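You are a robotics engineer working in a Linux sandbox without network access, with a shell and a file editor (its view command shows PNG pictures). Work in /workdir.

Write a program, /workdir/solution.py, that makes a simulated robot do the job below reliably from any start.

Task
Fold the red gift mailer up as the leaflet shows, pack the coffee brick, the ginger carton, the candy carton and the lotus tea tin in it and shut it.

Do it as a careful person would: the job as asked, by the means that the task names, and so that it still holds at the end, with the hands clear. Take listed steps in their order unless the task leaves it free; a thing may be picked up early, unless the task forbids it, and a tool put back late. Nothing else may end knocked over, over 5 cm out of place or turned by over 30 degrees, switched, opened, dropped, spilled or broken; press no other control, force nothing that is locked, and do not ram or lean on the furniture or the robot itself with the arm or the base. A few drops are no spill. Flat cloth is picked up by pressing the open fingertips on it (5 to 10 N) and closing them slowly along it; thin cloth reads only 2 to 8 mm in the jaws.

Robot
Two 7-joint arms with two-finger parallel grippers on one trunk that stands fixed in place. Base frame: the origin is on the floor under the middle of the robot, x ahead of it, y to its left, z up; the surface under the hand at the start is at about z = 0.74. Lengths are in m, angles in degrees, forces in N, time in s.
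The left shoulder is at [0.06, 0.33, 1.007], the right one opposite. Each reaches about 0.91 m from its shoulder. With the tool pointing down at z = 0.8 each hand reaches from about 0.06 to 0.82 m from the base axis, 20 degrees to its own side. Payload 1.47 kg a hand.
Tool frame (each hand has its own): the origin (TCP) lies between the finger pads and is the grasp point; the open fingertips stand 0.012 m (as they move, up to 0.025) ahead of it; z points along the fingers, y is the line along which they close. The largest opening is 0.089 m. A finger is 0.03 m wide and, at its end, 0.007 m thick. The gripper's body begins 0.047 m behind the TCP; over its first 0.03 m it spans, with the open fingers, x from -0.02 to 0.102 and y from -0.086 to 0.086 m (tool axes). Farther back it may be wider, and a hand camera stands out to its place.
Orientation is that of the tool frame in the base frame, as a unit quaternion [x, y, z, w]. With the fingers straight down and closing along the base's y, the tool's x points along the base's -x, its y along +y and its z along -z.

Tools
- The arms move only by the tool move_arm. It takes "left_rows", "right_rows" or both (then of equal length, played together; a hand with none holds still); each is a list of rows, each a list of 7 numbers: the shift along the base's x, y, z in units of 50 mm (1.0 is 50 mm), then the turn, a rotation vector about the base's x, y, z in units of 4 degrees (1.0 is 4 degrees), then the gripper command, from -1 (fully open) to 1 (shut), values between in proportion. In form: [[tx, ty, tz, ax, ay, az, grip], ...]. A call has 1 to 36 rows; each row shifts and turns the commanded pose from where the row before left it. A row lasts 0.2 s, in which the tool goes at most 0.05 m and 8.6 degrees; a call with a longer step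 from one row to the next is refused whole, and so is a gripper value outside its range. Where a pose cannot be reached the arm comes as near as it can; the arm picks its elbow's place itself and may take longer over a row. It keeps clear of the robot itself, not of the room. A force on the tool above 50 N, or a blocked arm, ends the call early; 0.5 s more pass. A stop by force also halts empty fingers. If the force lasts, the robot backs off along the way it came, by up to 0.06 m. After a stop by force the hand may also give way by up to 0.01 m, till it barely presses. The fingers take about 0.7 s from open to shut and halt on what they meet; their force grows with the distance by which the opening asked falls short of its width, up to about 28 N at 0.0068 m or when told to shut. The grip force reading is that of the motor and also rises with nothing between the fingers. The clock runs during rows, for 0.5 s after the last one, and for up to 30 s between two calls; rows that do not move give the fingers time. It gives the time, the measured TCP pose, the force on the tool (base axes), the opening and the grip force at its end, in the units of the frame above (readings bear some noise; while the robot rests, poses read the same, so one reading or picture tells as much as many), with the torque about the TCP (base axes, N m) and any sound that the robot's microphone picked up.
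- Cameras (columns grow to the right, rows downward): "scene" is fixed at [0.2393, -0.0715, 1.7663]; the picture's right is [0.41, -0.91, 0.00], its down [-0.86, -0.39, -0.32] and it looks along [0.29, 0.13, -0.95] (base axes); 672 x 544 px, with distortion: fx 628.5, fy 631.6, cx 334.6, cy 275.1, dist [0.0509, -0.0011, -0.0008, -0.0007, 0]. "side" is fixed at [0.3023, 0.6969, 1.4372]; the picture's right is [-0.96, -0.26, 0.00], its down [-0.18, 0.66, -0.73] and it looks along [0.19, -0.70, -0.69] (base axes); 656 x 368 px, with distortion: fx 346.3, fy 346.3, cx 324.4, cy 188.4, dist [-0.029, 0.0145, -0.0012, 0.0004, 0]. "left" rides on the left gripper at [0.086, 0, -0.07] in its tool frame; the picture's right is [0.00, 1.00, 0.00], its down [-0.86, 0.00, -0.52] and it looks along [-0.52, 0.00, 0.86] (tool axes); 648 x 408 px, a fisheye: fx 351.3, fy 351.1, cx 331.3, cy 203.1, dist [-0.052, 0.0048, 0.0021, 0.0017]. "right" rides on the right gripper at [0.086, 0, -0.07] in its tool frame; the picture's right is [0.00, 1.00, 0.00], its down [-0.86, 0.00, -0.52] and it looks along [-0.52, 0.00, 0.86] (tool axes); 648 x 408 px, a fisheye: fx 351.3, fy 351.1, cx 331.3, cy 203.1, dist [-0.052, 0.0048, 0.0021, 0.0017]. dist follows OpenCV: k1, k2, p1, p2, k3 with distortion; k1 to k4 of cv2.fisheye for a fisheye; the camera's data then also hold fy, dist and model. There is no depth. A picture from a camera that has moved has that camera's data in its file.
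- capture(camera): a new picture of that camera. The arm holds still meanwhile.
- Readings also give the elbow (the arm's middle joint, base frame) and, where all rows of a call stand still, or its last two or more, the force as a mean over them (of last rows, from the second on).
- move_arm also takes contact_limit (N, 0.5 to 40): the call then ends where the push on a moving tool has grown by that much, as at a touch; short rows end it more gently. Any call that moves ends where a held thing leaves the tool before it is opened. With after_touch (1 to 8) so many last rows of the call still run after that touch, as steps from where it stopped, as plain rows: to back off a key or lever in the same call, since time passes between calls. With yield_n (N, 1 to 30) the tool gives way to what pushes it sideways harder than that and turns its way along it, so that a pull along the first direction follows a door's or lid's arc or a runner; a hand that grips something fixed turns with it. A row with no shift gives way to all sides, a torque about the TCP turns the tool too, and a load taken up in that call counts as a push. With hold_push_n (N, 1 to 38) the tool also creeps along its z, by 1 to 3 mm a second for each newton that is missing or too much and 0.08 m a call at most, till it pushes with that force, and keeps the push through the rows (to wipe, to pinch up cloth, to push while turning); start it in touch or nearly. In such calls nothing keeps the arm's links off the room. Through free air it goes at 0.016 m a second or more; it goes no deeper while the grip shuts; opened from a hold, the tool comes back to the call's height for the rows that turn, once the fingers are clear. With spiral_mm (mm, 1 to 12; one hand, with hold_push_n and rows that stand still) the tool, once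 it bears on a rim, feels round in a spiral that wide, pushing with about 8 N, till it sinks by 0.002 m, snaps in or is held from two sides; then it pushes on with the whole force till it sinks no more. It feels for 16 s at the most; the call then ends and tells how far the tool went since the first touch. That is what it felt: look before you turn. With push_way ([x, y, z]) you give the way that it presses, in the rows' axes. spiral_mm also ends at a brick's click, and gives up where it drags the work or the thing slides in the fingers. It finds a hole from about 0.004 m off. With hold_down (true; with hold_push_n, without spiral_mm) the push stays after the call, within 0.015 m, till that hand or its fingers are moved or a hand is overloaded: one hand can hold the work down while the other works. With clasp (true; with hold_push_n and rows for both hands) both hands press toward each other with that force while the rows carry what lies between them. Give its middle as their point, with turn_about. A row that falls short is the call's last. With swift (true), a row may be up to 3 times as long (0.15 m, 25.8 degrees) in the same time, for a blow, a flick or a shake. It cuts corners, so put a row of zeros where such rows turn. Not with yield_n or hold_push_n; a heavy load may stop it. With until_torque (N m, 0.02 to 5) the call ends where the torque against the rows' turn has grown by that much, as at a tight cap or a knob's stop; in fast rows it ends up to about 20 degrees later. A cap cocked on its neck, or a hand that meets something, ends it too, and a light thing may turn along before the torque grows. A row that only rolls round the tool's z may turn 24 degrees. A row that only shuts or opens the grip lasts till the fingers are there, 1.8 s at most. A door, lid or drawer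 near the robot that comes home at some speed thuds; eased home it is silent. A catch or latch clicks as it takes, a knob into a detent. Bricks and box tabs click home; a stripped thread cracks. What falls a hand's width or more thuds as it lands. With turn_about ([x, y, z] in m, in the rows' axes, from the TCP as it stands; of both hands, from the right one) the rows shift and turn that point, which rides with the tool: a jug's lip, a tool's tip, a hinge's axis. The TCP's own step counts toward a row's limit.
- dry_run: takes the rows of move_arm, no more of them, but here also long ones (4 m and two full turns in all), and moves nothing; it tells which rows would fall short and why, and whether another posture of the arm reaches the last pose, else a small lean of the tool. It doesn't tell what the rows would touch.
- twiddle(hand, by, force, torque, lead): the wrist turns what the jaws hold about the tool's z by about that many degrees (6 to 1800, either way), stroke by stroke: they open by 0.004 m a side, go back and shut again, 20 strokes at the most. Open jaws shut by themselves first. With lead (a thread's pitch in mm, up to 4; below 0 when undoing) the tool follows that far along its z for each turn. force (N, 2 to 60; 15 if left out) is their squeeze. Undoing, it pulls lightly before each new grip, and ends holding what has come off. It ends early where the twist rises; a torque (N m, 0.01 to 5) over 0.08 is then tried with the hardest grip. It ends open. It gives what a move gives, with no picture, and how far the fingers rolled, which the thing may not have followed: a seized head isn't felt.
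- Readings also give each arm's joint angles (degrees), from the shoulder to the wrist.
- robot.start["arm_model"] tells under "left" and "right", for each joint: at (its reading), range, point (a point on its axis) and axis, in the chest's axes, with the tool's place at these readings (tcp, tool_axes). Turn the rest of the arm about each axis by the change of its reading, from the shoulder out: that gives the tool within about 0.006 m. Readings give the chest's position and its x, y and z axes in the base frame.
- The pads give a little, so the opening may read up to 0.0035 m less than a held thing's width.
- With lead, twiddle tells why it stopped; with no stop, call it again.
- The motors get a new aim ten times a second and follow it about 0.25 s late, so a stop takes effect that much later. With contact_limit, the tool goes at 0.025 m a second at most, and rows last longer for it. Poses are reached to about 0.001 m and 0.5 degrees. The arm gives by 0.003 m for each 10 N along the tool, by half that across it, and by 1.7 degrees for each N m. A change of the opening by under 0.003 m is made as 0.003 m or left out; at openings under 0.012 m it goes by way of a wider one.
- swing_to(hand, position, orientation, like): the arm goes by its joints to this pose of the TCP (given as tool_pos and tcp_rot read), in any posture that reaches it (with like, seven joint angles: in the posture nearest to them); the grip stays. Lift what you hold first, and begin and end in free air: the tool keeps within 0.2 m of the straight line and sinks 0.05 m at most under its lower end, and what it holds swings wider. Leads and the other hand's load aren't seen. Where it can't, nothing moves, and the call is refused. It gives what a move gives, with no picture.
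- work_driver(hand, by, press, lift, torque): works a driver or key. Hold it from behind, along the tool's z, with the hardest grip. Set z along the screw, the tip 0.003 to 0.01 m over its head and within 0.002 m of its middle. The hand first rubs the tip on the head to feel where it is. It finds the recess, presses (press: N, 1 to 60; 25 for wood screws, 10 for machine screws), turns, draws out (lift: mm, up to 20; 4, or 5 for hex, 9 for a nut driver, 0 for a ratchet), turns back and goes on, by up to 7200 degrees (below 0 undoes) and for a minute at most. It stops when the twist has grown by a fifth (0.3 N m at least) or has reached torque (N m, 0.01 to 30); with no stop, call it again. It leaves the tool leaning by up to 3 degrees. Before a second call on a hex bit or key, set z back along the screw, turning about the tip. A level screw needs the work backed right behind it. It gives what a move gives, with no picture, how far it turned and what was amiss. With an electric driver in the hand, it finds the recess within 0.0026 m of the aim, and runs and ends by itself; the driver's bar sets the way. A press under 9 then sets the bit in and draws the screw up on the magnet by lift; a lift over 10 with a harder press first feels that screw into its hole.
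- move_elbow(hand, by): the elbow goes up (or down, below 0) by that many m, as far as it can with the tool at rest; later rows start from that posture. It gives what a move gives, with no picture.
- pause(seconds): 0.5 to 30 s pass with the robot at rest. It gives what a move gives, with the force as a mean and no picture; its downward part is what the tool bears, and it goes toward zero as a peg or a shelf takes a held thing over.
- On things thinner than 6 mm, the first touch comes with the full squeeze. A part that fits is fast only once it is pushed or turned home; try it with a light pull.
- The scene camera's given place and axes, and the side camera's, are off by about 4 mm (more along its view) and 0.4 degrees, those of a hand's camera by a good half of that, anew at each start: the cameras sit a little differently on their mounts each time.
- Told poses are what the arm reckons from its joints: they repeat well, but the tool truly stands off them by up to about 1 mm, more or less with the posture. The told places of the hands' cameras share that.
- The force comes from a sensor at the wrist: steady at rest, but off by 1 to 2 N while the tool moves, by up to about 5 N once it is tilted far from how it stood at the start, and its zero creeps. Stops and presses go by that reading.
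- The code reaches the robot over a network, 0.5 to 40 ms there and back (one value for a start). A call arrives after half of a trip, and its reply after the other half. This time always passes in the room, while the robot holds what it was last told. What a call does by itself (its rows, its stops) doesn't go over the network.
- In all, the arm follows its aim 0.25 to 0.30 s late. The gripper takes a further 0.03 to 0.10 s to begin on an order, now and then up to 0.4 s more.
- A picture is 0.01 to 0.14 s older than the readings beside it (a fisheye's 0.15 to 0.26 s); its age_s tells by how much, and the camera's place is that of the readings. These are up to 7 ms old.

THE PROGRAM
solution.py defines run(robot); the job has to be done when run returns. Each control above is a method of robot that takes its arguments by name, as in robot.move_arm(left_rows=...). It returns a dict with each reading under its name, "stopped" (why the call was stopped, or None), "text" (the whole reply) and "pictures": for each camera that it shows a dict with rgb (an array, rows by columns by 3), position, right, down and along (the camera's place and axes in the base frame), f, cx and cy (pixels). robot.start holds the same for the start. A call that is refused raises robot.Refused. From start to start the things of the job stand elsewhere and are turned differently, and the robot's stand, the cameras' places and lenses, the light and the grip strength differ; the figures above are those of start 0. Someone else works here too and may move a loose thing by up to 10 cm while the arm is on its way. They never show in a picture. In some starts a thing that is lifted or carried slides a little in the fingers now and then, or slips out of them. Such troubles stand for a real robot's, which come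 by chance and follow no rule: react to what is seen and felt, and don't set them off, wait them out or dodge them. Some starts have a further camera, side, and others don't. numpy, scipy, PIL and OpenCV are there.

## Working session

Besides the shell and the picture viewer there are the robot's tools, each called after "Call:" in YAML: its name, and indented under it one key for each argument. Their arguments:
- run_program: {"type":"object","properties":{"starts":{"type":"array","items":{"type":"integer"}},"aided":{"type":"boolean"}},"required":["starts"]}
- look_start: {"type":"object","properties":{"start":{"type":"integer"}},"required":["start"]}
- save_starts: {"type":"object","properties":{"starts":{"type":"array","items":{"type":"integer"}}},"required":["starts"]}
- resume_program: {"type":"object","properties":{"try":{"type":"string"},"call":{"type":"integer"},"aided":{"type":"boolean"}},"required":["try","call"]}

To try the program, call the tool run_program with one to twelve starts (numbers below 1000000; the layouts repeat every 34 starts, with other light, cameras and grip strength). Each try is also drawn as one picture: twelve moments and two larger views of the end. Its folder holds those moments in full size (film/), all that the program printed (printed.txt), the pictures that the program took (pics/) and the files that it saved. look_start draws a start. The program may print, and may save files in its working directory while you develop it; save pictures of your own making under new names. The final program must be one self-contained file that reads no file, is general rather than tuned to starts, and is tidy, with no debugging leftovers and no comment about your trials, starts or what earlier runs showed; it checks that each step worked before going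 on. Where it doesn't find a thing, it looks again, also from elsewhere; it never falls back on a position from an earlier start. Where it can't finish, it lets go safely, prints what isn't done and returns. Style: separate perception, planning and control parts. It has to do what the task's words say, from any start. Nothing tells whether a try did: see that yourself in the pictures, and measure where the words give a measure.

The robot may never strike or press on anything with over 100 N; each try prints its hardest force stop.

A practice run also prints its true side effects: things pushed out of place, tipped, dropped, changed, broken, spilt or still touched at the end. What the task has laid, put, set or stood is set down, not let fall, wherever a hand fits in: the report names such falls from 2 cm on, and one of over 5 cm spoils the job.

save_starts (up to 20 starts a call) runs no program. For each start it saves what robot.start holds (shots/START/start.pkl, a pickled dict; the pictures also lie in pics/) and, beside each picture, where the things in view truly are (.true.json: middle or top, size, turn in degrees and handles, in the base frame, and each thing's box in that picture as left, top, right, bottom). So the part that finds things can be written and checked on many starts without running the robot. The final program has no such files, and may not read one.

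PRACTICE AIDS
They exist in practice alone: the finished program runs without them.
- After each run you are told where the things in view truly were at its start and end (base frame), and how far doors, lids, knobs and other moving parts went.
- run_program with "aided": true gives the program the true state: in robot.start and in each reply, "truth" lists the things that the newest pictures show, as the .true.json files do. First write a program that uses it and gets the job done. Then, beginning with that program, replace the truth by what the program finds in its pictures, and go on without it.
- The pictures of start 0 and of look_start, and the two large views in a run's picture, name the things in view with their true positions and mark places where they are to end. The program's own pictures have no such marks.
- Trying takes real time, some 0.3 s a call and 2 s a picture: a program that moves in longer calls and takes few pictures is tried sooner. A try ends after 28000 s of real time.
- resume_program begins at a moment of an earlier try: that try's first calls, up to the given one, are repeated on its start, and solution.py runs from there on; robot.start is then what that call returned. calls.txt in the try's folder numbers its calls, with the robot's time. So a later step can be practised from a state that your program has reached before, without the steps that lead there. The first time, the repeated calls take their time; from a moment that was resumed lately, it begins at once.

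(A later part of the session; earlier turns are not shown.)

```bash
cd /workdir; cat src/b_vision.py
```

```text
# ======================================================================================
# Perception
# ======================================================================================

CELL = 5.0
GRID = np.stack(np.meshgrid(np.arange(150, 1150, CELL), np.arange(-850, 850, CELL), [TABLE], indexing="ij"), -1)[:, :, 0]
LETTERING = cv2.getStructuringElement(cv2.MORPH_ELLIPSE, (9, 9))


def ramp(values, low, high):
    return np.clip((values - low) / (high - low), 0, 1).astype(np.float32)


class View:
    """One picture, with its colours taken relative to the table's wood."""

    def __init__(self, camera, picture, fingers=()):
        self.camera, self.lens = camera, picture
        self.told = shift(*np.multiply(picture["position"], 1000))
        self.told[:3, :3] = np.array([picture["right"], picture["down"], picture["along"]]).T
        self.pose = self.told
        rgb = cv2.GaussianBlur(picture["rgb"].astype(np.float32), (0, 0), 0.9) + 4
        log = np.log(rgb)
        colour = np.dstack([log[..., 0] - log[..., 1], log[..., 2] - log[..., 1], log.mean(2)])
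        wood = self._wood_colour(colour)
        warm, blue, light = np.moveaxis(colour - wood, 2, 0)
        unlike = np.hypot((warm + blue) / 0.09, (warm - blue + 0.25 * np.minimum(light, 0)) / 0.2)
        self.wood = cv2.morphologyEx(ramp(unlike, 1.5, 0.8) * ramp(light, -1.1, -0.7), cv2.MORPH_OPEN, LETTERING)
        self.red = ramp(warm, 0.3, 0.5) * ramp(warm + blue, 0.45, 0.65)
        self.redness = np.maximum(rgb[..., 0] - rgb[..., 1] * np.exp(wood[0]), 0).astype(np.float32)
        self.clear = np.ones_like(self.wood)
        for corners in fingers:
            cv2.fillConvexPoly(self.clear, cv2.convexHull(np.round(self.pixels(corners)).astype(np.int32)), 0)
        black = ramp(light, -1.0, -1.3) * ramp(warm, 0.08, -0.02) * ramp(blue, 0.05, 0.15)
        self.like = {
            "coffee brick": ramp(warm, -0.2, -0.1) * ramp(warm + blue, -0.25, -0.1) * ramp(light, 0.1, -0.2)
            * (1 - self.wood) * (1 - self.red) * (1 - black) * self.clear,
            "ginger carton": ramp(warm + blue, -0.15, -0.3) * ramp(warm, -0.25, -0.15),
            "candy carton": ramp(blue, 0.1, 0.18) * ramp(warm, -0.05, -0.12) * ramp(warm, -0.38, -0.28) * ramp(light, -0.3, 0.1),
            "lotus tea tin": ramp(warm, -0.27, -0.38) * ramp(light, -1.8, -1.4),
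        }

    def _wood_colour(self, colour):
        pixels = self.pixels(GRID[40:120, 60:-60].reshape(-1, 3))
        samples = np.stack([read(colour[..., channel], pixels) for channel in range(3)], 1)
        middle = np.array([0.18, -0.3, 4.9])
        for reach in (0.18, 0.1, 0.06):
            near = samples[(np.abs(samples - middle) < (reach, reach, 0.9)).all(1)]
            middle = np.median(near, 0) if len(near) > 40 else middle
        return middle

    def pixels(self, points, pose=None):
        local = apply(inverse(self.pose if pose is None else pose), points)
        k = self.lens["dist"]
        if self.lens["model"] == "fisheye":
            radius = np.maximum(np.hypot(local[..., 0], local[..., 1]), 1e-9)
            angle = np.arctan2(radius, local[..., 2])
            scale = angle * np.polyval([k[3], k[2], k[1], k[0], 1], np.minimum(angle, 1.5) ** 2) / radius
            u, v = local[..., 0] * scale, local[..., 1] * scale
        else:
            a, b = local[..., 0] / local[..., 2], local[..., 1] / local[..., 2]
            square = a * a + b * b
            scale = np.polyval([k[4], k[1], k[0], 1], square)
            u = a * scale + 2 * k[2] * a * b + k[3] * (square + 2 * a * a)
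            v = b * scale + k[2] * (square + 2 * b * b) + 2 * k[3] * a * b
        return np.stack([self.lens["f"] * u + self.lens["cx"], self.lens["fy"] * v + self.lens["cy"]], -1)

    def at(self, layer, points):
        return read(layer, self.pixels(points))


def read(layer, pixels):
    """A layer's values at these pixels; 0 outside the picture."""
    return ndimage.map_coordinates(layer, [pixels[..., 1], pixels[..., 0]], order=1, mode="constant")


def dotted(corners, spacing):
    """Points along a closed polygon, and the side's direction at each."""
    points, tangents = [], []
    for start, end in zip(corners, np.roll(corners, -1, 0)):
        count = max(1, round(np.linalg.norm(end - start) / spacing))
        points += [start + (end - start) * (index + 0.5) / count for index in range(count)]
        tangents += [unit(end - start)] * count
    return np.array(points), np.array(tangents)


class Face:
    """A flat face of a thing, as points along its rim and across it, in the frame of the part that bears it."""

    def __init__(self, part, corners, normal):
        corners = np.array(corners, float)
        self.part, self.normal = part, np.array(normal, float)
        self.rim, tangents = dotted(corners, 6.0)
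        self.outward = np.cross(tangents, self.normal)
        self.outward *= np.sign(np.sum(self.outward * (self.rim - corners.mean(0))))
        self.border = np.concatenate([np.linspace(a, b, 6, endpoint=False) for a, b in zip(corners, np.roll(corners, -1, 0))])
        spokes = dotted(corners, 25.0)[0] - corners.mean(0)
        self.spots = corners.mean(0) + np.concatenate([0.85 * spokes, 0.45 * spokes[::2]])


MAILER_FACES = [Face(panel, [(x, y, z) for x, y in outline], way * Z)
                for panel, (*_, outline) in PANELS.items() for z, way in ((0, -1), (CARD, 1))]


def faces_of(name):
    length, width, height = GOODS[name]
    if name == "lotus tea tin":
        plan = [(length / 2 * cos(a), length / 2 * sin(a)) for a in range(0, 360, 15)]
    else:
        plan = [(x * length / 2, y * width / 2) for x, y in ((1, 1), (-1, 1), (-1, -1), (1, -1))]
    sides = [Face(name, [(*a, 0), (*b, 0), (*b, height), (*a, height)], unit((b[1] - a[1], a[0] - b[0], 0)))
             for a, b in zip(plan, plan[1:] + plan[:1])]
    return sides + [Face(name, [(x, y, height) for x, y in plan], Z)]


GOODS_FACES = {name: faces_of(name) for name in GOODS}


def mailer_parts(box, angles):
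    parts = {}
    for panel, (parent, point, axis, _) in PANELS.items():
        angle = angles.get(panel, 0.0)
        base = parts.get(parent, box)
        parts[panel] = base @ turn(axis, angle, np.array([*point, MID])) if angle else base
    return parts


def outline_in(view, faces, parts):
    """The rim points that lie on a thing's outline in a picture: their parts, places, pixels and outward directions."""
    facing = [face for face in faces
              if apply(inverse(parts[face.part]), view.pose[:3, 3]) @ face.normal > face.rim[0] @ face.normal]
    covered = np.zeros(view.wood.shape, np.uint8)
    for face in facing:
        cv2.fillPoly(covered, [np.round(8 * view.pixels(apply(parts[face.part], face.border))).astype(np.int32)], 1, shift=3)
    names = [face.part for face in facing for _ in face.rim]
    local = np.concatenate([face.rim for face in facing])
    pixels, beyond, ahead = (
        view.pixels(np.concatenate([apply(parts[face.part], face.rim + nudge(face)) for face in facing]))
        for nudge in (lambda face: 0, lambda face: face.outward, lambda face: np.cross(face.normal, face.outward)))
    normals = (ahead - pixels)[:, ::-1] * (1, -1)
    normals *= np.sign(np.sum(normals * (beyond - pixels), 1, keepdims=True)) / (np.linalg.norm(normals, axis=1, keepdims=True) + 1e-9)
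    sideways = normals[:, ::-1] * (1, -1)
    keep = read(covered.astype(np.float32), pixels - 3 * normals) > 0.5
    for out, along in ((2, 0), (7, 0), (4, 3), (4, -3)):
        keep &= read(covered.astype(np.float32), pixels + out * normals + along * sideways) < 0.5
    return [name for name, kept in zip(names, keep) if kept], local[keep], pixels[keep], normals[keep]


def edge_offsets(view, level, inside, pixels, normals, reach):
    """How far along each normal the thing truly ends against the table; NaN where that isn't seen."""
    offsets = np.arange(-reach - 8, reach + 8.5, 0.5)
    lines = pixels[:, None] + offsets[:, None] * normals[:, None]
    profile = read(level, lines)
    fall = -ndimage.gaussian_filter1d(profile, 1.5, axis=1, order=1)
    within, without = np.roll(read(inside, lines), 6, 1), np.roll(read(view.wood, lines), -12, 1)
    crest = fall == ndimage.maximum_filter1d(fall, 3, axis=1)
    merit = fall * crest * (within > 0.5) * (without > 0.5) * (np.abs(offsets) <= reach) / (1 + (offsets / reach) ** 2)
    best, rows = merit.argmax(1).clip(1, len(offsets) - 2), np.arange(len(pixels))
    before, peak, after = (fall[rows, best + step] for step in (-1, 0, 1))
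    found = (merit[rows, best] > 0) & (peak > 0.05 * profile[rows, (best - 6).clip(0)])
    return np.where(found, offsets[best] + 0.25 * (after - before) / np.maximum(2 * peak - before - after, 1e-9), np.nan)


def mounted(view, error):
    """A camera's pose when it sits off its told place by a shift and a turn."""
    pose = shift(*error[:3])
    pose[:3, :3] = cv2.Rodrigues(np.radians(error[3:]))[0]
    return view.told @ pose


class Fit:
    """Adjusts the figures that place a thing until its outline lies on the edges in the pictures.

    With mounts, the cameras' errors are found along with them.
    """

    def __init__(self, views, faces, layers, place, guess, spread, reaches=(14, 8, 4, 3), mounts=None):
        self.views, self.place, self.count = views, place, len(guess)
        self.cameras = list(mounts or ())
        prior = np.concatenate([guess] + [np.zeros(6) for _ in self.cameras])
        spread = np.concatenate([spread] + [MOUNT_SPREAD[camera] for camera in self.cameras])
        figures = np.concatenate([guess] + [mounts[camera] for camera in self.cameras])
        for reach in reaches:
            self._match(figures, faces, layers, reach)
            figures = self._solve(figures, prior, spread, max(0.7, reach / 5))
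        misses = np.abs(self._misses(figures))
        self.values, self.mounts = figures[:self.count], self._mounts(figures)
        self.support = int(np.sum(misses < 1.5))
        self.share = self.support / max(1, len(misses))

    def _mounts(self, figures):
        return dict(zip(self.cameras, figures[self.count:].reshape(-1, 6)))

    def _match(self, figures, faces, layers, reach):
        parts, mounts, self.matches = self.place(figures[:self.count]), self._mounts(figures), []
        for view in self.views:
            if mounts:
                view.pose = mounted(view, mounts[view.camera])
            names, local, pixels, normals = outline_in(view, faces, parts)
            offsets = edge_offsets(view, *layers(view), pixels, normals, reach)
            seen = np.isfinite(offsets)
            index = np.array([list(parts).index(name) for name in names], int)
            self.matches.append((view, index[seen], local[seen], (pixels + offsets[:, None] * normals)[seen], normals[seen]))

    def _misses(self, figures):
        poses, mounts, misses = np.array(list(self.place(figures[:self.count]).values())), self._mounts(figures), []
        for view, index, local, targets, normals in self.matches:
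            points = np.einsum("nij,nj->ni", poses[index, :3, :3], local) + poses[index, :3, 3]
            pixels = view.pixels(points, mounted(view, mounts[view.camera]) if mounts else None)
            misses.append(np.sum((pixels - targets) * normals, 1))
        return np.concatenate(misses)

    def _solve(self, figures, prior, spread, scale):
        misses = self._misses(figures)
        slopes = np.stack([(self._misses(figures + 0.01 * step) - misses) / 0.01 for step in np.eye(len(figures))], 1)
        change = np.zeros(len(figures))
        for loosening in (4, 3, 2, 1, 1, 1):
            weights = EDGE_WEIGHT / (1 + ((misses + slopes @ change) / (scale * loosening)) ** 2) ** 2
            stiffness = slopes.T @ (slopes * weights[:, None]) + np.diag(spread ** -2.0)
            change = -np.linalg.solve(stiffness, slopes.T @ (weights * misses) + (figures - prior) / spread ** 2)
        self.doubt = np.sqrt(np.diag(np.linalg.inv(stiffness)))
        return figures + change


EDGE_WEIGHT = 0.25
MOUNT_SPREAD = {"left": [2.5] * 3 + [0.25] * 3, "right": [2.5] * 3 + [0.25] * 3, "scene": [4, 4, 8] + [0.4] * 3}


def red_layers(view):
    return view.redness, view.red


def cover(views, layer, points):
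    """How well points lie on what a layer marks rather than on bare table, summed over the last axis but one."""
    return sum(view.at(layer(view) - view.wood, points).sum(-1) for view in views)


def best_place(views, layer, spots, places):
    """Of the places (x, y, yaw) on the table, the one at which a thing's spots are best covered."""
    places = np.asarray(places, float)
    c, s = cos(places[:, 2:]), sin(places[:, 2:])
    points = np.stack([places[:, :1] + c * spots[:, 0] - s * spots[:, 1], places[:, 1:2] + s * spots[:, 0] + c * spots[:, 1],
                       np.broadcast_to(TABLE + spots[:, 2], (len(places), len(spots)))], -1)
    return places[np.argmax(cover(views, layer, points))]


def around(place, reach, step, swing, swing_step):
    shifts, turns = np.arange(-reach, reach + 1e-6, step), np.arange(-swing, swing + 1e-6, swing_step)
    return np.stack(np.meshgrid(shifts, shifts, turns), -1).reshape(-1, 3) + place


def mailer_spots(angles):
    parts = mailer_parts(np.eye(4), angles)
    return np.concatenate([apply(parts[face.part], face.spots) for face in MAILER_FACES[1::2]])


def search_blank(views):
    """Roughly where the flat blank lies, wherever that is."""
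    votes = sum(view.at(view.red - view.wood, GRID) for view in views)
    middle = GRID[np.unravel_index(np.argmax(ndimage.gaussian_filter(np.clip(votes, -1, 1), 70 / CELL)), votes.shape)]
    places = [around((*(middle + apply(turn(Z, yaw), (0, -50, 0)))[:2], yaw), 40, 20, 0, 1) for yaw in range(-180, 180, 8)]
    spots = mailer_spots({})[::2]
    place = best_place(views, lambda view: view.red, spots, np.concatenate(places))
    return best_place(views, lambda view: view.red, spots, around(place, 16, 4, 6, 2))


def finger_hulls(pose, gap):
    """Corner points of boxes round a hand's fingers and their linkage."""
    tip = finger_reach(gap)
    boxes = [((gap / 2 - 1.5, gap / 2 + 14), (tip - 45, tip + 2)), ((5, gap / 2 + 34), (-45, tip - 36))]
    return [apply(pose, [(x, side * y, z) for x in (-17, 17) for y in ys for z in np.linspace(*zs, 4)])
            for side in SIDES for ys, zs in boxes]


def cells_of(points):
    return (np.asarray(points)[..., :2] - GRID[0, 0, :2]) / CELL


def largest(mask):
    labels, count = ndimage.label(mask)
    return labels == 1 + np.argmax(np.bincount(labels.ravel(), minlength=2)[1:]) if count else mask


class Table:
    """The table top and the leaflet that stands on it, as distances from their borders."""

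    def __init__(self, views, box):
        bare = np.sum([view.at(view.wood, GRID) for view in views], 0) > 0.7
        under = np.zeros(bare.shape, np.uint8)
        for face in MAILER_FACES:
            cv2.fillPoly(under, [np.round(cells_of(apply(box, face.border))[:, ::-1]).astype(np.int32)], 1)
        under = ndimage.binary_dilation(under, iterations=3)
        bare = ndimage.binary_opening(bare, iterations=2)
        bare &= largest(bare | under)
        top = np.zeros(bare.shape, np.uint8)
        cv2.fillConvexPoly(top, cv2.convexHull(np.argwhere(bare)[:, ::-1].astype(np.int32)), 1)
        self.inland = ndimage.distance_transform_edt(np.pad(top, 1))[1:-1, 1:-1] * CELL
        self.leaflet = largest(ndimage.binary_opening((self.inland > 10) & ~bare & ~under, iterations=3))
        self.room = ndimage.distance_transform_edt(~self.leaflet) * CELL

    def from_edge(self, points):
        return read(self.inland, cells_of(points)[..., ::-1])

    def from_leaflet(self, points):
        return read(self.room, cells_of(points)[..., ::-1])


def search_goods(views, name, allowed):
    """Roughly where one of the goods lies, among the allowed cells."""
    def layer(view):
        return view.like[name]

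    votes = sum(view.at(layer(view) - 0.5 * view.wood, GRID + 0.7 * GOODS[name][2] * Z) for view in views)
    votes = ndimage.gaussian_filter(votes * allowed, 12 / CELL)
    middle = GRID[np.unravel_index(np.argmax(votes), votes.shape)]
    spots = np.concatenate([face.spots for face in GOODS_FACES[name]])
    places = around((*middle[:2], 0), 30, 3, 0 if name == "lotus tea tin" else 84, 12)
    return best_place(views, lambda view: layer(view) + 0.5 * (1 - view.wood) * view.clear, spots, places)


def fit_goods(views, name, guess):
    return Fit(views, GOODS_FACES[name], lambda view: (1 - view.wood, (1 - view.wood) * view.clear * (1 - view.red)),
               lambda figures: {name: on_table(*figures)}, guess, [10, 10, 0.1 if name == "lotus tea tin" else 20], (8, 5, 3))


def silhouette_match(views, faces, parts):
    """How much red, less bare table, the faces cover in the pictures."""
    points = np.concatenate([apply(parts[face.part], face.border) for face in faces])
    cuts = np.cumsum([len(face.border) for face in faces])[:-1]
    total = 0.0
    for view in views:
        evidence = (view.red - view.wood)[::3, ::3]
        covered = np.zeros(evidence.shape, np.uint8)
        for polygon in np.split(np.round(view.pixels(points) * 8 / 3).astype(np.int32), cuts):
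            cv2.fillPoly(covered, [polygon], 1, shift=3)
        total += np.sum(evidence * covered)
    return total


def climb(views, place, guess, spread):
    """The figures, sought one at a time around a guess, with which the mailer's silhouette fits best."""
    def merit(figures):
        return silhouette_match(views, MAILER_FACES[1::2], place(figures)) - 3 * np.sum(((figures - guess) / spread) ** 2)

    figures = np.array(guess, float)
    for size in (0.7, 0.35, 0.2):
        for step in np.diag(spread) * size:
            figures = max((figures + count * step for count in range(-3, 4)), key=merit)
    return figures


class Mailer:
    """Where the mailer stands and how its creases are bent."""

    def __init__(self, box, angles=()):
        self.box, self.angles = box, dict(angles)

    def figures(self):
        return np.array([*self.box[:2, 3], yaw_of(self.box)])

    def parts(self):
        return mailer_parts(self.box, self.angles)


def fit_mailer(views, mailer, loose, mounts=None):
    """The mailer as the pictures show it; loose tells by how much which creases may be off."""
    def state(figures):
        return Mailer(on_table(*figures[:3]), {**mailer.angles, **dict(zip(loose, figures[3:]))})

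    def place(figures):
        return state(figures).parts()

    guess = np.array([*mailer.figures(), *(mailer.angles.get(panel, 0.0) for panel in loose)])
    spread = np.array([12.0, 12.0, 4.0, *loose.values()])
    fit = Fit(views, MAILER_FACES, red_layers, place, climb(views, place, guess, spread), spread, mounts=mounts)
    return state(fit.values), fit


class Eyes:
    """Takes pictures, and keeps what is known of the cameras, the table and the things on it."""

    def __init__(self, robot, arms):
        self.robot, self.arms = robot, arms
        self.mounts = {camera: np.zeros(6) for camera in MOUNT_SPREAD}
        self.mailer, self.table, self.goods = None, None, {}

    def look(self, *sides, scene=False):
        views = [View(NAME[side], self._picture(NAME[side]), finger_hulls(self.arms.pose(side), self.arms.gap(side)))
                 for side in sides] + ([View("scene", self._picture("scene"))] if scene else [])
        for view in views:
            view.pose = mounted(view, self.mounts[view.camera])
        return views

    def _picture(self, camera):
        return self.robot.capture(camera=camera)["pictures"][camera]

    def read_table(self, views):
        """Find the flat blank, the table, the leaflet and the goods; the blank also tells the cameras' errors."""
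        mailer, fit = fit_mailer(views, Mailer(on_table(*search_blank(views))), {}, self.mounts)
        report("blank", mailer, fit)
        if fit.support < 400:
            raise Trouble("the blank was not found")
        self.mailer, self.mounts = mailer, fit.mounts
        close = [view for view in views if view.camera != "scene"]
        self.table = self.table or Table(close, mailer.box)
        for name in GOODS:
            self.find_goods(name, close)

    def find_mailer(self, views, loose=(), expected=None):
        """Bring the mailer's state up to date, looking farther around if it isn't where it was."""
        mailer = Mailer(self.mailer.box, {**self.mailer.angles, **(expected or {})})
        spots = mailer_spots(mailer.angles)[::2]
        for reach in (0, 120):
            place = best_place(views, lambda view: view.red, spots, around(mailer.figures(), reach, 15, reach / 3, 8))
            found, fit = fit_mailer(views, Mailer(on_table(*place), mailer.angles), dict(loose))
            report("mailer", found, fit, loose)
            if fit.support > 60 and fit.share > 0.6:
                self.mailer = found
                return found
        raise Trouble("the mailer was not found")

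    def find_slope(self, views, box, height, held):
        """How steeply the blank hangs from its front wall."""
        def place(figures):
            slope, back, x, y, z, yaw, roll = figures
            floor = tipped(box @ shift(x, y, z) @ turn(Z, yaw) @ turn(Y, roll), height, slope)
            return mailer_parts(floor, {"front": held + slope, "back": back})

        guess, spread = np.array([-15.0, 0, 0, 0, 0, 0, 0]), np.array([8.0, 1, 2, 2, 2, 1, 1])
        fit = Fit(views, MAILER_FACES, red_layers, place, climb(views, place, guess, spread), spread)
        print("   see slope", fit.values, fit.support, fit.share, LAST.get("red gift mailer", {}).get("tilt"))
        return fit.values[0]

    def find_goods(self, name, views, near=None):
        """Bring the place of one of the goods up to date; tells whether it was seen."""
        allowed = (self.table.inland > 10) & (self.table.room > 10)
        if near is not None:
            allowed &= np.linalg.norm(GRID - near[:3, 3], axis=2) < 150
        fit = fit_goods(views, name, search_goods(views, name, allowed))
        place = on_table(*fit.values)
        likeness = max(view.at(view.like[name], apply(place, GOODS_FACES[name][-1].spots)).mean() for view in views)
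        report(name, place, fit, likeness)
        if fit.support < 12 or fit.share < 0.55 or likeness < 0.3:
            return False
        self.goods[name] = place
        return True
```

```bash
cd /workdir; cat src/c_control.py src/d_goods.py
```

```text
# ======================================================================================
# Control
# ======================================================================================

# Joint angles from which an arm stays clear of its limits; the camera's bearing is added to the last one.
ELBOW_UP = (-10, 5, 10, 112, 0, 72, -180)
ELBOW_OUT = (-70, 60, 95, 125, -50, 70, -130)
ELBOW_WIDE = (-60, 88, 95, 115, -60, 80, -125)
ELBOW_LOW = (-81, 90, 116, 124, -48, 81, -132)


class Arms:
    """Moves the hands through tool poses and keeps track of what they were told."""

    def __init__(self, robot):
        self.robot = robot
        self.reading = robot.start
        self.aim = {side: self.pose(side) for side in SIDES}
        self.asked = {side: self.gap(side) if self.gap(side) > 11 else 0.0 for side in SIDES}

    def pose(self, side):
        pose = shift(*np.multiply(self.reading[NAME[side] + "_tool_pos"], 1000))
        pose[:3, :3] = Rotation.from_quat(self.reading[NAME[side] + "_tcp_rot"]).as_matrix()
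        return pose

    def gap(self, side):
        return 1000 * self.reading[NAME[side] + "_grip_width"]

    def force(self, side):
        steady = self.reading.get(NAME[side] + "_mean force")
        return np.array(self.reading[NAME[side] + "_wrist_force"] if steady is None else steady)

    def _row(self, side, move=(0, 0, 0), spin=(0, 0, 0)):
        grip = np.clip(1 - 2 * self.asked[side] / FULL_GAP, -1, 1)
        return [*(float(v) / 50 for v in move), *(float(v) / 4 for v in spin), float(grip)]

    def _play(self, rows, **options):
        self.reading = self.robot.move_arm(**{NAME[side] + "_rows": rows[side] for side in rows}, **options)
        return self.reading["stopped"]

    def _rows(self, paths, pace, spin_pace, settle):
        """Rows for all hands, and for each row the number of the waypoint that it leads to."""
        rows, leads = {side: [] for side in paths}, []
        for index in range(max(map(len, paths.values()))):
            legs, count = {}, 1
            for side, path in paths.items():
                goal = path[min(index, len(path) - 1)]
                goal, self.asked[side] = goal if isinstance(goal, tuple) else (goal, self.asked[side])
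                legs[side] = goal[:3, 3] - self.aim[side][:3, 3], rotation_between(self.aim[side], goal)
                count = max(count, np.linalg.norm(legs[side][0]) / pace, np.linalg.norm(legs[side][1]) / spin_pace)
                self.aim[side] = goal
            count = int(np.ceil(count - 1e-6))
            leads += [index] * count
            for side, (move, spin) in legs.items():
                rows[side] += [self._row(side, move / count, spin / count)] * count
        for side in rows:
            rows[side] += [self._row(side)] * settle
        return rows, leads + leads[-1:] * settle

    def move(self, paths, pace=45.0, spin_pace=8.4, settle=0, carrying=False):
        """Play the hands' paths together; a waypoint is a pose or a (pose, opening) pair."""
        for attempt in range(3):
            rows, leads = self._rows(paths, pace, spin_pace, settle)
            for first in range(0, len(leads), 36):
                stopped = self._play({side: rows[side][first:first + 36] for side in rows})
                if stopped:
                    break
            else:
                goals = {side: [self.aim[side]] for side in paths}
                try:
                    return self._check_arrival(paths, settle)
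                except Trouble:
                    if attempt:
                        raise
                    paths = goals
                    continue
            self.aim.update({side: self.pose(side) for side in paths})
            if "left the tool" not in stopped:
                raise Trouble("a move was stopped: " + stopped)
            if carrying:
                raise Slipped(stopped)
            paths = {side: self._rest_of(side, path) for side, path in paths.items()}
        raise Trouble("a move was stopped again and again")

    def _rest_of(self, side, path):
        places = [(goal[0] if isinstance(goal, tuple) else goal)[:3, 3] for goal in path]
        return path[int(np.argmin(np.linalg.norm(places - self.aim[side][:3, 3], axis=1))):]

    def _check_arrival(self, sides, settled=False):
        """Make sure that the hands got there; a free hand at rest also shows where its aim truly lies."""
        for side in sides:
            pose = self.pose(side)
            miss = np.linalg.norm(pose[:3, 3] - self.aim[side][:3, 3])
            twist = np.linalg.norm(rotation_between(pose, self.aim[side]))
            if miss > 4 + 0.8 * np.linalg.norm(self.force(side)) or twist > 4:
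                self.aim[side] = pose
                raise Trouble(f"the {NAME[side]} hand fell short of a pose by {miss:.0f} mm and {twist:.0f} degrees")
            if settled and np.linalg.norm(self.force(side)) < 2.5:
                self.aim[side] = blend(self.aim[side], pose, 0.5)

    def go(self, side, *path, **options):
        self.move({side: list(path)}, **options)

    def feel(self, side, goal, newtons):
        """Go straight toward a pose until the tool meets something; tells whether it did."""
        rows, _ = self._rows({side: [goal]}, 4.0, 8.4, 0)
        stopped = self._play(rows, contact_limit=newtons)
        if stopped:
            self.aim[side] = self.pose(side)
        return bool(stopped)

    def grip(self, gaps):
        """Open or shut the fingers where the hands stand."""
        self.asked.update(gaps)
        self._play({side: [self._row(side)] * 2 for side in gaps})

    def roll(self, side, angle):
        count = int(np.ceil(abs(angle) / 23))
        self._play({side: [self._row(side, spin=self.aim[side][:3, 2] * angle / count)] * count})
        self.aim[side] = self.aim[side] @ turn(Z, angle)

    def press(self, side, newtons, rows=8):
        """Bear down with the fingertips, and keep doing so while the other hand works."""
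        self._play({side: [self._row(side)] * rows}, hold_push_n=newtons, push_way=[0.0, 0.0, -1.0], hold_down=True)
        self.aim[side] = self.pose(side)

    def lift_off(self, side):
        """End a press by rising clear of it."""
        self._play({side: [self._row(side, move=25 * Z)] * 2 + [self._row(side)]})
        self.aim[side] = self.pose(side)

    def swing(self, side, pose, posture=ELBOW_OUT):
        """Go to a pose through free air, into the posture nearest to the given one."""
        joints = (*posture[:6], posture[6] + bearing(pose, side))
        self.reading = self.robot.swing_to(
            hand=NAME[side], position=(pose[:3, 3] / 1000).tolist(),
            orientation=Rotation.from_matrix(pose[:3, :3]).as_quat().tolist(), like=[float(a) for a in joints])
        self.aim[side] = pose
        self._check_arrival([side])

    def stand(self, poses, posture=ELBOW_OUT):
        """Bring the hands to rest in free air, each in a good posture."""
        self.move({side: [pose] for side, pose in poses.items()})
        for side, pose in poses.items():
            self.swing(side, pose, posture)

    def relax(self, side):
        """Take the strain out of an arm that bears on something."""
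        self.go(side, shift(*(self.pose(side) - self.aim[side])[:3, 3]) @ self.aim[side], settle=1)

    def wait(self, seconds):
        self.reading = self.robot.pause(seconds=seconds)


# ======================================================================================
# Planning: moving the goods
# ======================================================================================

SHOULDER = {side: np.array([60.0, -side * 330.0, 1007.0]) for side in SIDES}
GRIP_HEIGHT = 12.0
HOVER = 75.0
LEAFLET_LEAN = 0.35


def side_of(place):
    return LEFT if place[1, 3] > 0 else RIGHT


def stretch(pose, side):
    """The distance from the shoulder to the wrist."""
    return np.linalg.norm(apply(pose, (0, 0, -247)) - SHOULDER[side])


def hand_points(pose, gap):
    """Points on the outside of a hand: fingers, linkage, camera and body."""
    tip = finger_reach(gap)
    blocks = ((-15, 15, gap / 2, gap / 2 + 13, tip - 38, tip), (-14, 14, 0, gap / 2 + 45, -72, tip - 50),
              (70, 103, 0, 16, -97, -63), (-55, 45, 0, 45, -220, -80))
    return apply(pose, [(x, side * y, z) for x0, x1, y0, y1, z0, z1 in blocks
                        for x in np.linspace(x0, x1, 3) for y in (y0, y1) for z in (z0, z1) for side in SIDES])


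def distance_to(points, place, size):
    """How far the nearest of the points is from a block that stands at a place."""
    local = np.abs(apply(inverse(place), points) - (0, 0, size[2] / 2)) - np.divide(size, 2)
    return np.linalg.norm(np.maximum(local, 0), axis=-1).min()


def leaflet_clearance(table, points):
    return np.min(table.from_leaflet(points) + LEAFLET_LEAN * (points[:, 2] - TABLE))


class Grip:
    """A way to hold one of the goods: the closing direction and the hand's lean in the thing's own frame."""

    def __init__(self, name, direction, lean):
        self.name, self.direction, self.lean = name, direction, lean
        self.width = GOODS[name][1 if direction % 180 else 0]
        self.opening = min(FULL_GAP, self.width + 24)
        self.pose = turn(Z, direction) @ tool((0, 0, GRIP_HEIGHT + max(0, lean - 20) / 8), leaning(0, lean), -Y, self.width)

    def margin(self, eyes, place, side):
        """The room that the hand has to spare at a place, below 0 if it can't go there."""
        pose = place @ self.pose
        if not -10 <= bearing(pose, side) < 230:
            return -np.inf
        points = hand_points(pose, self.opening)
        rooms = [distance_to(points, eyes.goods[name], GOODS[name]) - 4 for name in eyes.goods if name != self.name]
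        return min(*rooms, leaflet_clearance(eyes.table, points) - 15, 700 - stretch(pose, side), 15)


def any_grips(name):
    directions = range(0, 360, 30 if name == "lotus tea tin" else 90)
    return [Grip(name, direction, lean) for direction in directions for lean in (0, -12, 12, -25, 25, 40)]


def packing_grips(name):
    if name == "candy carton":
        return [Grip(name, direction, 0) for direction in (90, 270)]
    return [Grip(name, direction, -12) for direction in range(0, 360, 30 if name == "lotus tea tin" else 180)]


def best_grip(eyes, grips, side):
    """The grip with most room, narrow and upright if possible; None if none fits."""
    place = eyes.goods[grips[0].name]
    margins = {grip: grip.margin(eyes, place, side) for grip in grips}
    return max((grip for grip in grips if margins[grip] >= 0), default=None,
               key=lambda grip: margins[grip] - 0.2 * (grip.width + abs(grip.lean))
               - 0.02 * abs(bearing(place @ grip.pose, side) - 60))


def halfway(start, goal, side):
    """The pose midway between two others, with the wrist turning the way that its joint allows."""
    twist = turn(Z, -side * (bearing(goal, side) - bearing(start, side)) / 2)
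    return blend(moved_to(twist @ start, start[:3, 3]), moved_to(inverse(twist) @ goal, goal[:3, 3]), 0.5)


def take(arms, eyes, grips, side):
    """Look at one of the goods from above and grip it; None if none of these grips fits."""
    name = grips[0].name
    for _ in range(8):
        grip = best_grip(eyes, grips, side)
        if grip is None:
            return None
        hover = raised(eyes.goods[name] @ grip.pose, HOVER)
        arms.go(side, (halfway(arms.aim[side], hover, side), grip.opening), hover, settle=1)
        if not eyes.find_goods(name, eyes.look(side), eyes.goods[name]):
            seek_goods(arms, eyes, name, side)
            continue
        place = min((eyes.goods[name] @ turn(Z, angle) for angle in (0, 180)), key=lambda place: apart(place @ grip.pose, hover))
        eyes.goods[name], pose = place, place @ grip.pose
        if apart(raised(pose, HOVER), hover) > 25 or grip.margin(eyes, place, side) < -3:
            continue
        arms.go(side, (raised(pose, 24), grip.opening), pace=25, settle=1)
        if not arms.feel(side, pose, 4):
            arms.grip({side: grip.width - 6})
            note("gripped " + name, [NAME[side]])
            if abs(arms.gap(side) - grip.width + 1) < 3:
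                return grip
            arms.grip({side: grip.opening})
        arms.go(side, raised(pose, HOVER))
    raise Trouble(f"the {name} could not be gripped")


def seek_goods(arms, eyes, name, side):
    """Look for one of the goods from several places above where it was."""
    last = eyes.goods[name]
    x, y = min(last[0, 3], 620), last[1, 3]
    views = []
    for ahead, direction in ((-40, -X), (0, side * Y - X), (0, side * Y)):
        stand = tool((x + ahead, y, TABLE + 260), -Z, direction, FULL_GAP)
        arms.go(side, (halfway(arms.aim[side], stand, side), FULL_GAP), stand, settle=1)
        views += eyes.look(side)
        if eyes.find_goods(name, views, last) or eyes.find_goods(name, views):
            return
    raise Trouble(f"the {name} was not found")


def carry(arms, eyes, grip, side, *path):
    """Take one of the goods along a path; if it slips out on the way, find it and tell so."""
    try:
        arms.go(side, *path, pace=30, settle=1, carrying=True)
        if abs(arms.gap(side) - grip.width + 1) < 3:
            return True
    except Slipped:
        pass
    eyes.goods[grip.name] = on_table(*arms.aim[side][:2, 3], 0)
    arms.grip({side: grip.width + 6})
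    arms.go(side, raised(arms.aim[side], 90))
    seek_goods(arms, eyes, grip.name, side)
    return False


def set_down(arms, side, pose, opening):
    """Lower what a hand holds until it stands, and let go of it."""
    arms.feel(side, raised(pose, -6), 3)
    print("set down at", apply(inverse(pose), arms.pose(side)[:3, 3]), arms.force(side))
    arms.grip({side: opening})
    arms.go(side, raised(pose, 28), pace=15)
    arms.go(side, raised(pose, HOVER + 15))


def free_spots(eyes, name, side, taken):
    """Places for one of the goods that are clear of the taken ground and the other things, the handiest first."""
    good = (ndimage.distance_transform_edt(~taken) * CELL > 58) & (eyes.table.inland > 50) & (eyes.table.room > 80)
    good &= (np.linalg.norm((GRID - SHOULDER[side])[..., :2], axis=2) < 660) & (GRID[..., 0] > 300) & (side * GRID[..., 1] < 0)
    for other, place in eyes.goods.items():
        good &= (np.linalg.norm(GRID - place[:3, 3], axis=2) > 115) | (other == name)
    spots = GRID[good]
    effort = np.linalg.norm(spots - eyes.goods[name][:3, 3], axis=1) + 0.5 * np.linalg.norm(spots - (480, -side * 300, TABLE), axis=1)
    return spots[np.argsort(effort)]


def park(arms, eyes, name, taken):
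    """Move one of the goods to free ground, lying as it will in the mailer; tells whether a grip fitted."""
    side = side_of(eyes.goods[name])
    grip = take(arms, eyes, any_grips(name), side)
    if grip is None:
        return False
    start = eyes.goods[name]
    yaws = [90 - grip.direction] if name == "lotus tea tin" else [-90, 90]
    places = (on_table(*spot[:2], yaw) for spot in free_spots(eyes, name, side, taken) for yaw in yaws + [yaws[0] + 180])
    goal = next((place for place in places if grip.margin(eyes, place, side) > 8
                 and any(later.margin(eyes, place, side) > 8 for later in packing_grips(name))), start)
    way = np.linspace(start[:3, 3], goal[:3, 3], 30)
    crosses = any(distance_to(way, eyes.goods[other], GOODS[other]) < 75 for other in eyes.goods if other != name)
    height = 42 if crosses else 12
    here, there = raised(start @ grip.pose, height), raised(goal @ grip.pose, height)
    if carry(arms, eyes, grip, side, here, halfway(here, there, side), there, raised(goal @ grip.pose, 8)):
        set_down(arms, side, goal @ grip.pose, grip.opening)
        eyes.goods[name] = goal
    return True
```

```bash
cd /workdir; cat src/e_blank.py src/f_pack.py src/g_lid.py
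```

```text
# ======================================================================================
# Planning: making room and laying the blank straight
# ======================================================================================

FACING = on_table(0, 0, -90)
PIVOT = np.array([0.0, 45.0, 0.0])
TURNING_RADIUS = 253.0
TRAY = on_table(500, 0, -90)


def overview(side):
    return FACING @ tool((side * 260, 420, 370), leaning(0, 10), -Y, FULL_GAP)


def survey(arms, eyes):
    """Look over the whole table with both hands from three heights."""
    arms.move({side: [(overview(side), FULL_GAP)] for side in SIDES})
    arms.stand({side: overview(side) for side in SIDES})
    views = eyes.look(*SIDES, scene=True)
    for stand in (lambda side: tool((side * 240, 520, 300), leaning(side * 28), -side * X, FULL_GAP),
                  lambda side: tool((side * 170, 480, 240), -Z, (side * 0.35, -0.94, 0), FULL_GAP)):
        arms.move({side: [FACING @ stand(side)] for side in SIDES}, settle=1)
        views += eyes.look(*SIDES)
    eyes.read_table(views)


def working_place(table):
    """Where the blank lies straight before the robot, on the table and free to turn past the leaflet."""
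    edge = GRID[np.argmax(table.from_edge(GRID[:, 0] * (1, 0, 1)) > 0), 0, 0]
    x = max(edge + 135, 420)
    while table.from_leaflet(apply(on_table(x, 0, -90), PIVOT[None]))[0] < TURNING_RADIUS + 15:
        x -= CELL
    return on_table(x, 0, -90)


def next_stroke(box, goal):
    """Where one stroke takes the blank: first to the goal's turning point, then round it."""
    pivot = apply(goal, PIVOT)
    angle = wrap(yaw_of(goal) - yaw_of(box))
    angle *= 1 / np.ceil(abs(angle) / 62 + 1e-9) if np.linalg.norm(apply(box, PIVOT) - pivot) < 35 else 0
    return on_table(*pivot[:2], yaw_of(box) + angle) @ shift(*-PIVOT)


def between(box, goal, share):
    return blend(box @ shift(*PIVOT), goal @ shift(*PIVOT), share) @ shift(*-PIVOT)


def ground_needed(box, goal):
    """The cells that the blank sweeps on its way to the goal, and those where the hands work low."""
    ground = np.zeros(GRID.shape[:2], np.uint8)

    def cover_with(corners):
        cv2.fillPoly(ground, [np.round(cells_of(corners)[:, ::-1]).astype(np.int32)], 1)

    while apart(box, goal) > 1:
        stroke = next_stroke(box, goal)
        for share in np.linspace(0, 1, 12):
            for face in MAILER_FACES[::2]:
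                cover_with(apply(between(box, stroke, share), face.border))
        box = stroke
    for frame, half, near, far in ((goal, 245, -120, 290), (TRAY, 245, -120, 125), (TRAY, 360, -50, 15)):
        cover_with(apply(frame, [(-half, near, 0), (half, near, 0), (half, far, 0), (-half, far, 0)]))
    return ground > 0


def in_the_way(eyes, name, ground):
    cells = GRID[ground]
    return distance_to(cells, eyes.goods[name], GOODS[name]) < 12


def clear_ground(arms, eyes, ground):
    """Park the goods that lie on ground which is needed."""
    for _ in range(3):
        for name in GOODS:
            if name in eyes.goods and in_the_way(eyes, name, ground):
                side = side_of(eyes.goods[name])
                park(arms, eyes, name, ground)
                arms.go(side, raised(arms.aim[side], 60))
    if any(in_the_way(eyes, name, ground) for name in eyes.goods):
        raise Trouble("the goods could not be moved out of the way")


def slide_blank(arms, eyes, goal):
    """Press two fingertips on the blank and draw it one stroke toward the goal."""
    def fingers(places, z):
        middle = yaw_of(between(box, stroke, 0.5))
        return {side: [(on_table(*apply(place, PIVOT)[:2], yaw_of(place) - middle - 90)
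                        @ tool((side * 125, 0, z), leaning(side * 8), (-side * 0.5, -0.87, 0)), 0) for place in places]
                for side in SIDES}

    box = eyes.mailer.box
    stroke = next_stroke(box, goal)
    arms.grip(dict.fromkeys(SIDES, 0))
    arms.stand({side: path[0][0] for side, path in fingers([box], 170).items()})
    box = eyes.find_mailer(eyes.look(*SIDES, scene=True)).box
    if apart(box, goal) < 16:
        return True
    stroke = next_stroke(box, goal)
    arms.move(fingers([box], 12))
    arms.move(fingers([box], CARD - 1.5), pace=6, settle=1)
    note("pressing", ["scene"])
    arms.move(fingers([between(box, stroke, share) for share in steps(0, 1.1, 0.1)], CARD - 1.5), pace=14, spin_pace=5, settle=1)
    note("drawn", ["scene"])
    arms.move(fingers([between(box, stroke, 1.1)], 40))
    eyes.mailer = Mailer(stroke)
    return False


def lay_blank(arms, eyes):
    for side in sorted(SIDES, key=lambda side: side * arms.pose(side)[1, 3], reverse=True):
        for posture in (ELBOW_UP, ELBOW_OUT):
            arms.swing(side, FACING @ tool((side * 300, 520, 350), -Z, -side * X), posture)
    survey(arms, eyes)
    goal = working_place(eyes.table)
    print("goal", goal[:2, 3])
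    clear_ground(arms, eyes, ground_needed(eyes.mailer.box, goal))
    if not any(slide_blank(arms, eyes, goal) for _ in range(16)):
        raise Trouble("the blank could not be laid straight")
    survey(arms, eyes)


# ======================================================================================
# Planning: packing
# ======================================================================================

# Where the goods go on the mailer's floor, in an order that leaves the fingers room.
SLOTS = {
    "coffee brick": (-34.5, -25.0),
    "candy carton": (47.0, -17.5),
    "ginger carton": (38.5, 30.5),
    "lotus tea tin": (-48.0, 29.0),
}


def in_slot(box, grip, side):
    """The tool pose that holds one of the goods in its slot."""
    direction = 180 + 90 * side if grip.name == "candy carton" else 0
    return box @ shift(*SLOTS[grip.name], CARD) @ turn(Z, direction - grip.direction) @ grip.pose


def try_packing(arms, eyes, name):
    """Take one of the goods round the lid and set it in its slot; tells whether it got there."""
    def outside(pose, y):
        x, _, z = apply(inverse(box), pose[:3, 3])
        return moved_to(pose, apply(box, (side * max(side * x, 290), y, z)))

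    side, box = side_of(eyes.goods[name]), eyes.mailer.box
    gate = box @ tool((side * 300, -60, 160), -Z, side * -0.5 * X - Y)
    arms.go(side, halfway(arms.aim[side], gate, side))
    arms.stand({side: gate})
    grip = take(arms, eyes, packing_grips(name), side)
    if grip is None:
        if not park(arms, eyes, name, ground_needed(TRAY, TRAY)):
            raise Trouble(f"no grip fits the {name}")
        return False
    lifted = raised(arms.aim[side], 42)
    aside = outside(lifted, min(apply(inverse(box), lifted[:3, 3])[1], 120))
    gate = moved_to(in_slot(box, grip, side), apply(box, (side * 270, -50, lifted[2, 3] - TABLE)))
    if not carry(arms, eyes, grip, side, lifted, aside, halfway(aside, gate, side), gate):
        return False
    note("gate " + name, [NAME[side]])
    box = eyes.find_mailer(eyes.look(-side, scene=True), {"lid": 4}).box
    slot = in_slot(box, grip, side)
    if not carry(arms, eyes, grip, side, raised(gate, 32), raised(slot, 72), raised(slot, 30)):
        return False
    note("over " + name, [NAME[side]])
    set_down(arms, side, slot, grip.width + 6)
    note("put " + name, [NAME[side]])
    return True


def pack(arms, eyes, name):
    for _ in range(6):
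        side = side_of(eyes.goods[name])
        packed = try_packing(arms, eyes, name)
        watch = before(eyes.mailer.box, side)
        arms.go(side, raised(arms.aim[side], 40), halfway(raised(arms.aim[side], 40), watch, side), watch)
        if packed:
            del eyes.goods[name]
            return
    raise Trouble(f"the {name} could not be packed")


# ======================================================================================
# Planning: shutting the lid
# ======================================================================================

BACK = 89.0
TIPPED = 44.0
SHUTTING = on_table(535, 0, -90)


def on_flap(box, flap, lid, angle=0.0):
    return box @ folded(flap, {flap: angle, "back": BACK, "lid": lid})


def on_wing(box, side, lid, wing=0.0):
    pinch = tool((side * (WING_X + 22), LID_Y + 62, MID), (-side * sin(40), -cos(40), 0), -side * X, CARD)
    return on_flap(box, ("wing", side), lid, wing) @ pinch


def on_tuck(box, side, lid, tuck=0.0):
    pinch = tool((side * 64, TUCK_Y + 21, MID), (-side * sin(70), -cos(70), 0), -Y, CARD)
    return on_flap(box, "tuck", lid, tuck) @ pinch


def pinch_flaps(arms, grips):
    arms.move({side: [(backed(grip, 65), 40)] for side, grip in grips.items()})
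    arms.move({side: [grip] for side, grip in grips.items()}, pace=25)
    arms.grip({side: 0 for side in grips})


def bend_tuck(arms, box, lid, side):
    """Give the tuck flap a lasting bend while the other hand holds the lid by its wing."""
    other = -side
    pinch_flaps(arms, {other: on_wing(box, other, lid)})
    outside = box @ tool((side * 330, 20, 280), -Z, Y)
    arms.stand({side: outside}, ELBOW_UP)
    arms.go(side, backed(on_tuck(box, side, lid), 150))
    pinch_flaps(arms, {side: on_tuck(box, side, lid)})
    note("tuck pinched")
    arms.go(side, *(on_tuck(box, side, lid, angle) for angle in steps(0, 112, 8)))
    arms.wait(4)
    note("tuck over")
    arms.go(side, *(on_tuck(box, side, lid, angle) for angle in steps(112, 64, 8)))
    leave(arms, side)
    arms.go(side, backed(arms.aim[side], 80))
    arms.stand({side: outside})
    arms.stand({side: beside(box, side)}, ELBOW_LOW)
    note("tuck left")


def enter_wings(arms, box, lid, side):
    """Fold both wings in and tip the lid until they run inside the side walls, sliding the mailer out to arm's length."""
    pinch_flaps(arms, {side: on_wing(box, side, lid)})
    note("wings pinched")
    arms.move({hand: [on_wing(box, hand, lid, angle) for angle in steps(0, 92, 8)] for hand in SIDES})
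    note("wings in")
    arms.move({hand: [on_wing(blend(box, SHUTTING, share), hand, lid, 92) for share in steps(0, 1, 0.25)] for hand in SIDES}, pace=12)
    note("slid")
    arms.move({hand: [on_wing(SHUTTING, hand, angle, 92) for angle in steps(lid, TIPPED, 6)] for hand in SIDES})
    note("lid tipped", ['side', 'scene'])


def close_lid(arms, box, side):
    """One hand leaves its wing to press the lid down; then the other steers the tuck flap in behind the front wall."""
    def presser(lid, clear=0.0, out=76.0):
        spot = apply(folded("lid", {"back": BACK, "lid": lid}), (0, LID_Y + out, -clear))
        return box @ tool(spot, leaning(0, np.interp(lid, (66, 88), (10, 0))), Y, 50, (-15, 0))

    def guide(lid, tuck, along=38.0):
        spot = apply(folded("tuck", {"back": BACK, "lid": lid, "tuck": tuck}), (0, TUCK_Y + along, 0))
        return box @ tool(spot + (0, -5, -4), leaning(0, -42), side * X)

    def moved(pose, *by):
        return shift(*box[:3, :3] @ by) @ pose

    def leave_wing(hand):
        arms.grip({hand: 24})
        clear = backed(arms.aim[hand], 56)
        arms.go(hand, clear, moved(clear, hand * 45, 0, 0), box @ tool((hand * 160, -30, 130), leaning(-hand * 10, -55), Y),
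                box @ tool((hand * 195, -5, 170), leaning(-hand * 15, -20), Y))

    other = -side
    aside = box @ tool((other * 185, -20, 170), leaning(0, -20), side * X)
    leave_wing(side)
    above = presser(TIPPED, 30)
    arms.go(side, (moved(above, side * 130, 0, 40), 50), moved(above, 0, 0, 30), above)
    arms.go(side, presser(TIPPED, 6), presser(TIPPED + 3), pace=10)
    note("presser on", ['side', 'scene'])
    leave_wing(other)
    arms.go(other, (aside, 0))
    note("turned")
    arms.move({side: [presser(angle) for angle in steps(TIPPED + 3, 57, 3)], other: [moved(guide(54, 40), other * 90, -20, 20)]})
    arms.go(other, moved(guide(54, 40), 0, -10, 0))
    note("lid half", ['side', 'scene'])
    arms.go(other, *(guide(54, angle) for angle in steps(40, 120, 8)), pace=20)
    note("tuck pushed", ['side', 'scene'])
    arms.move({side: [presser(angle) for angle in (60, 64, 68, 72, 76)],
               other: [guide(*place) for place in ((57, 120), (60, 120), (63, 119), (66, 117, 35), (69, 113, 30))]})
    note("tuck in", ['side', 'scene'])
    arms.go(other, moved(arms.aim[other], 0, -25, 5), moved(arms.aim[other], other * 110, -25, 40), aside)
    note("guide off", ['side', 'scene'])
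    eyes.look(other, scene=True)
    print(arms.feel(side, presser(91), 14))
    note("pressed", ['side', 'scene'])
    arms.go(side, presser(86, 15), presser(86, 15, 102))
    print(arms.feel(side, presser(90, -7, 102), 10))
    arms.wait(4)
    note("pressed front", ['side', 'scene'])
    arms.go(side, presser(90, 60, 102))
    note("shut", ['side', 'scene'])


def shut_mailer(arms, eyes):
    box = eyes.mailer.box
    arms.stand({side: beside(box, side) for side in SIDES}, ELBOW_LOW)
    mailer = eyes.find_mailer(eyes.look(*SIDES, scene=True), {"lid": 6, "tuck": 6, ("wing", LEFT): 6, ("wing", RIGHT): 6})
    box, lid = mailer.box, mailer.angles["lid"]
    bend_tuck(arms, box, lid, RIGHT)
    enter_wings(arms, box, lid, RIGHT)
    close_lid(arms, SHUTTING, RIGHT)
    arms.move({side: [beside(SHUTTING, side)] for side in SIDES}, settle=1)
    eyes.mailer.box = SHUTTING
    eyes.find_mailer(eyes.look(*SIDES, scene=True), {"lid": 6}, {"lid": 88, "tuck": 90, ("wing", LEFT): 90, ("wing", RIGHT): 90})
```

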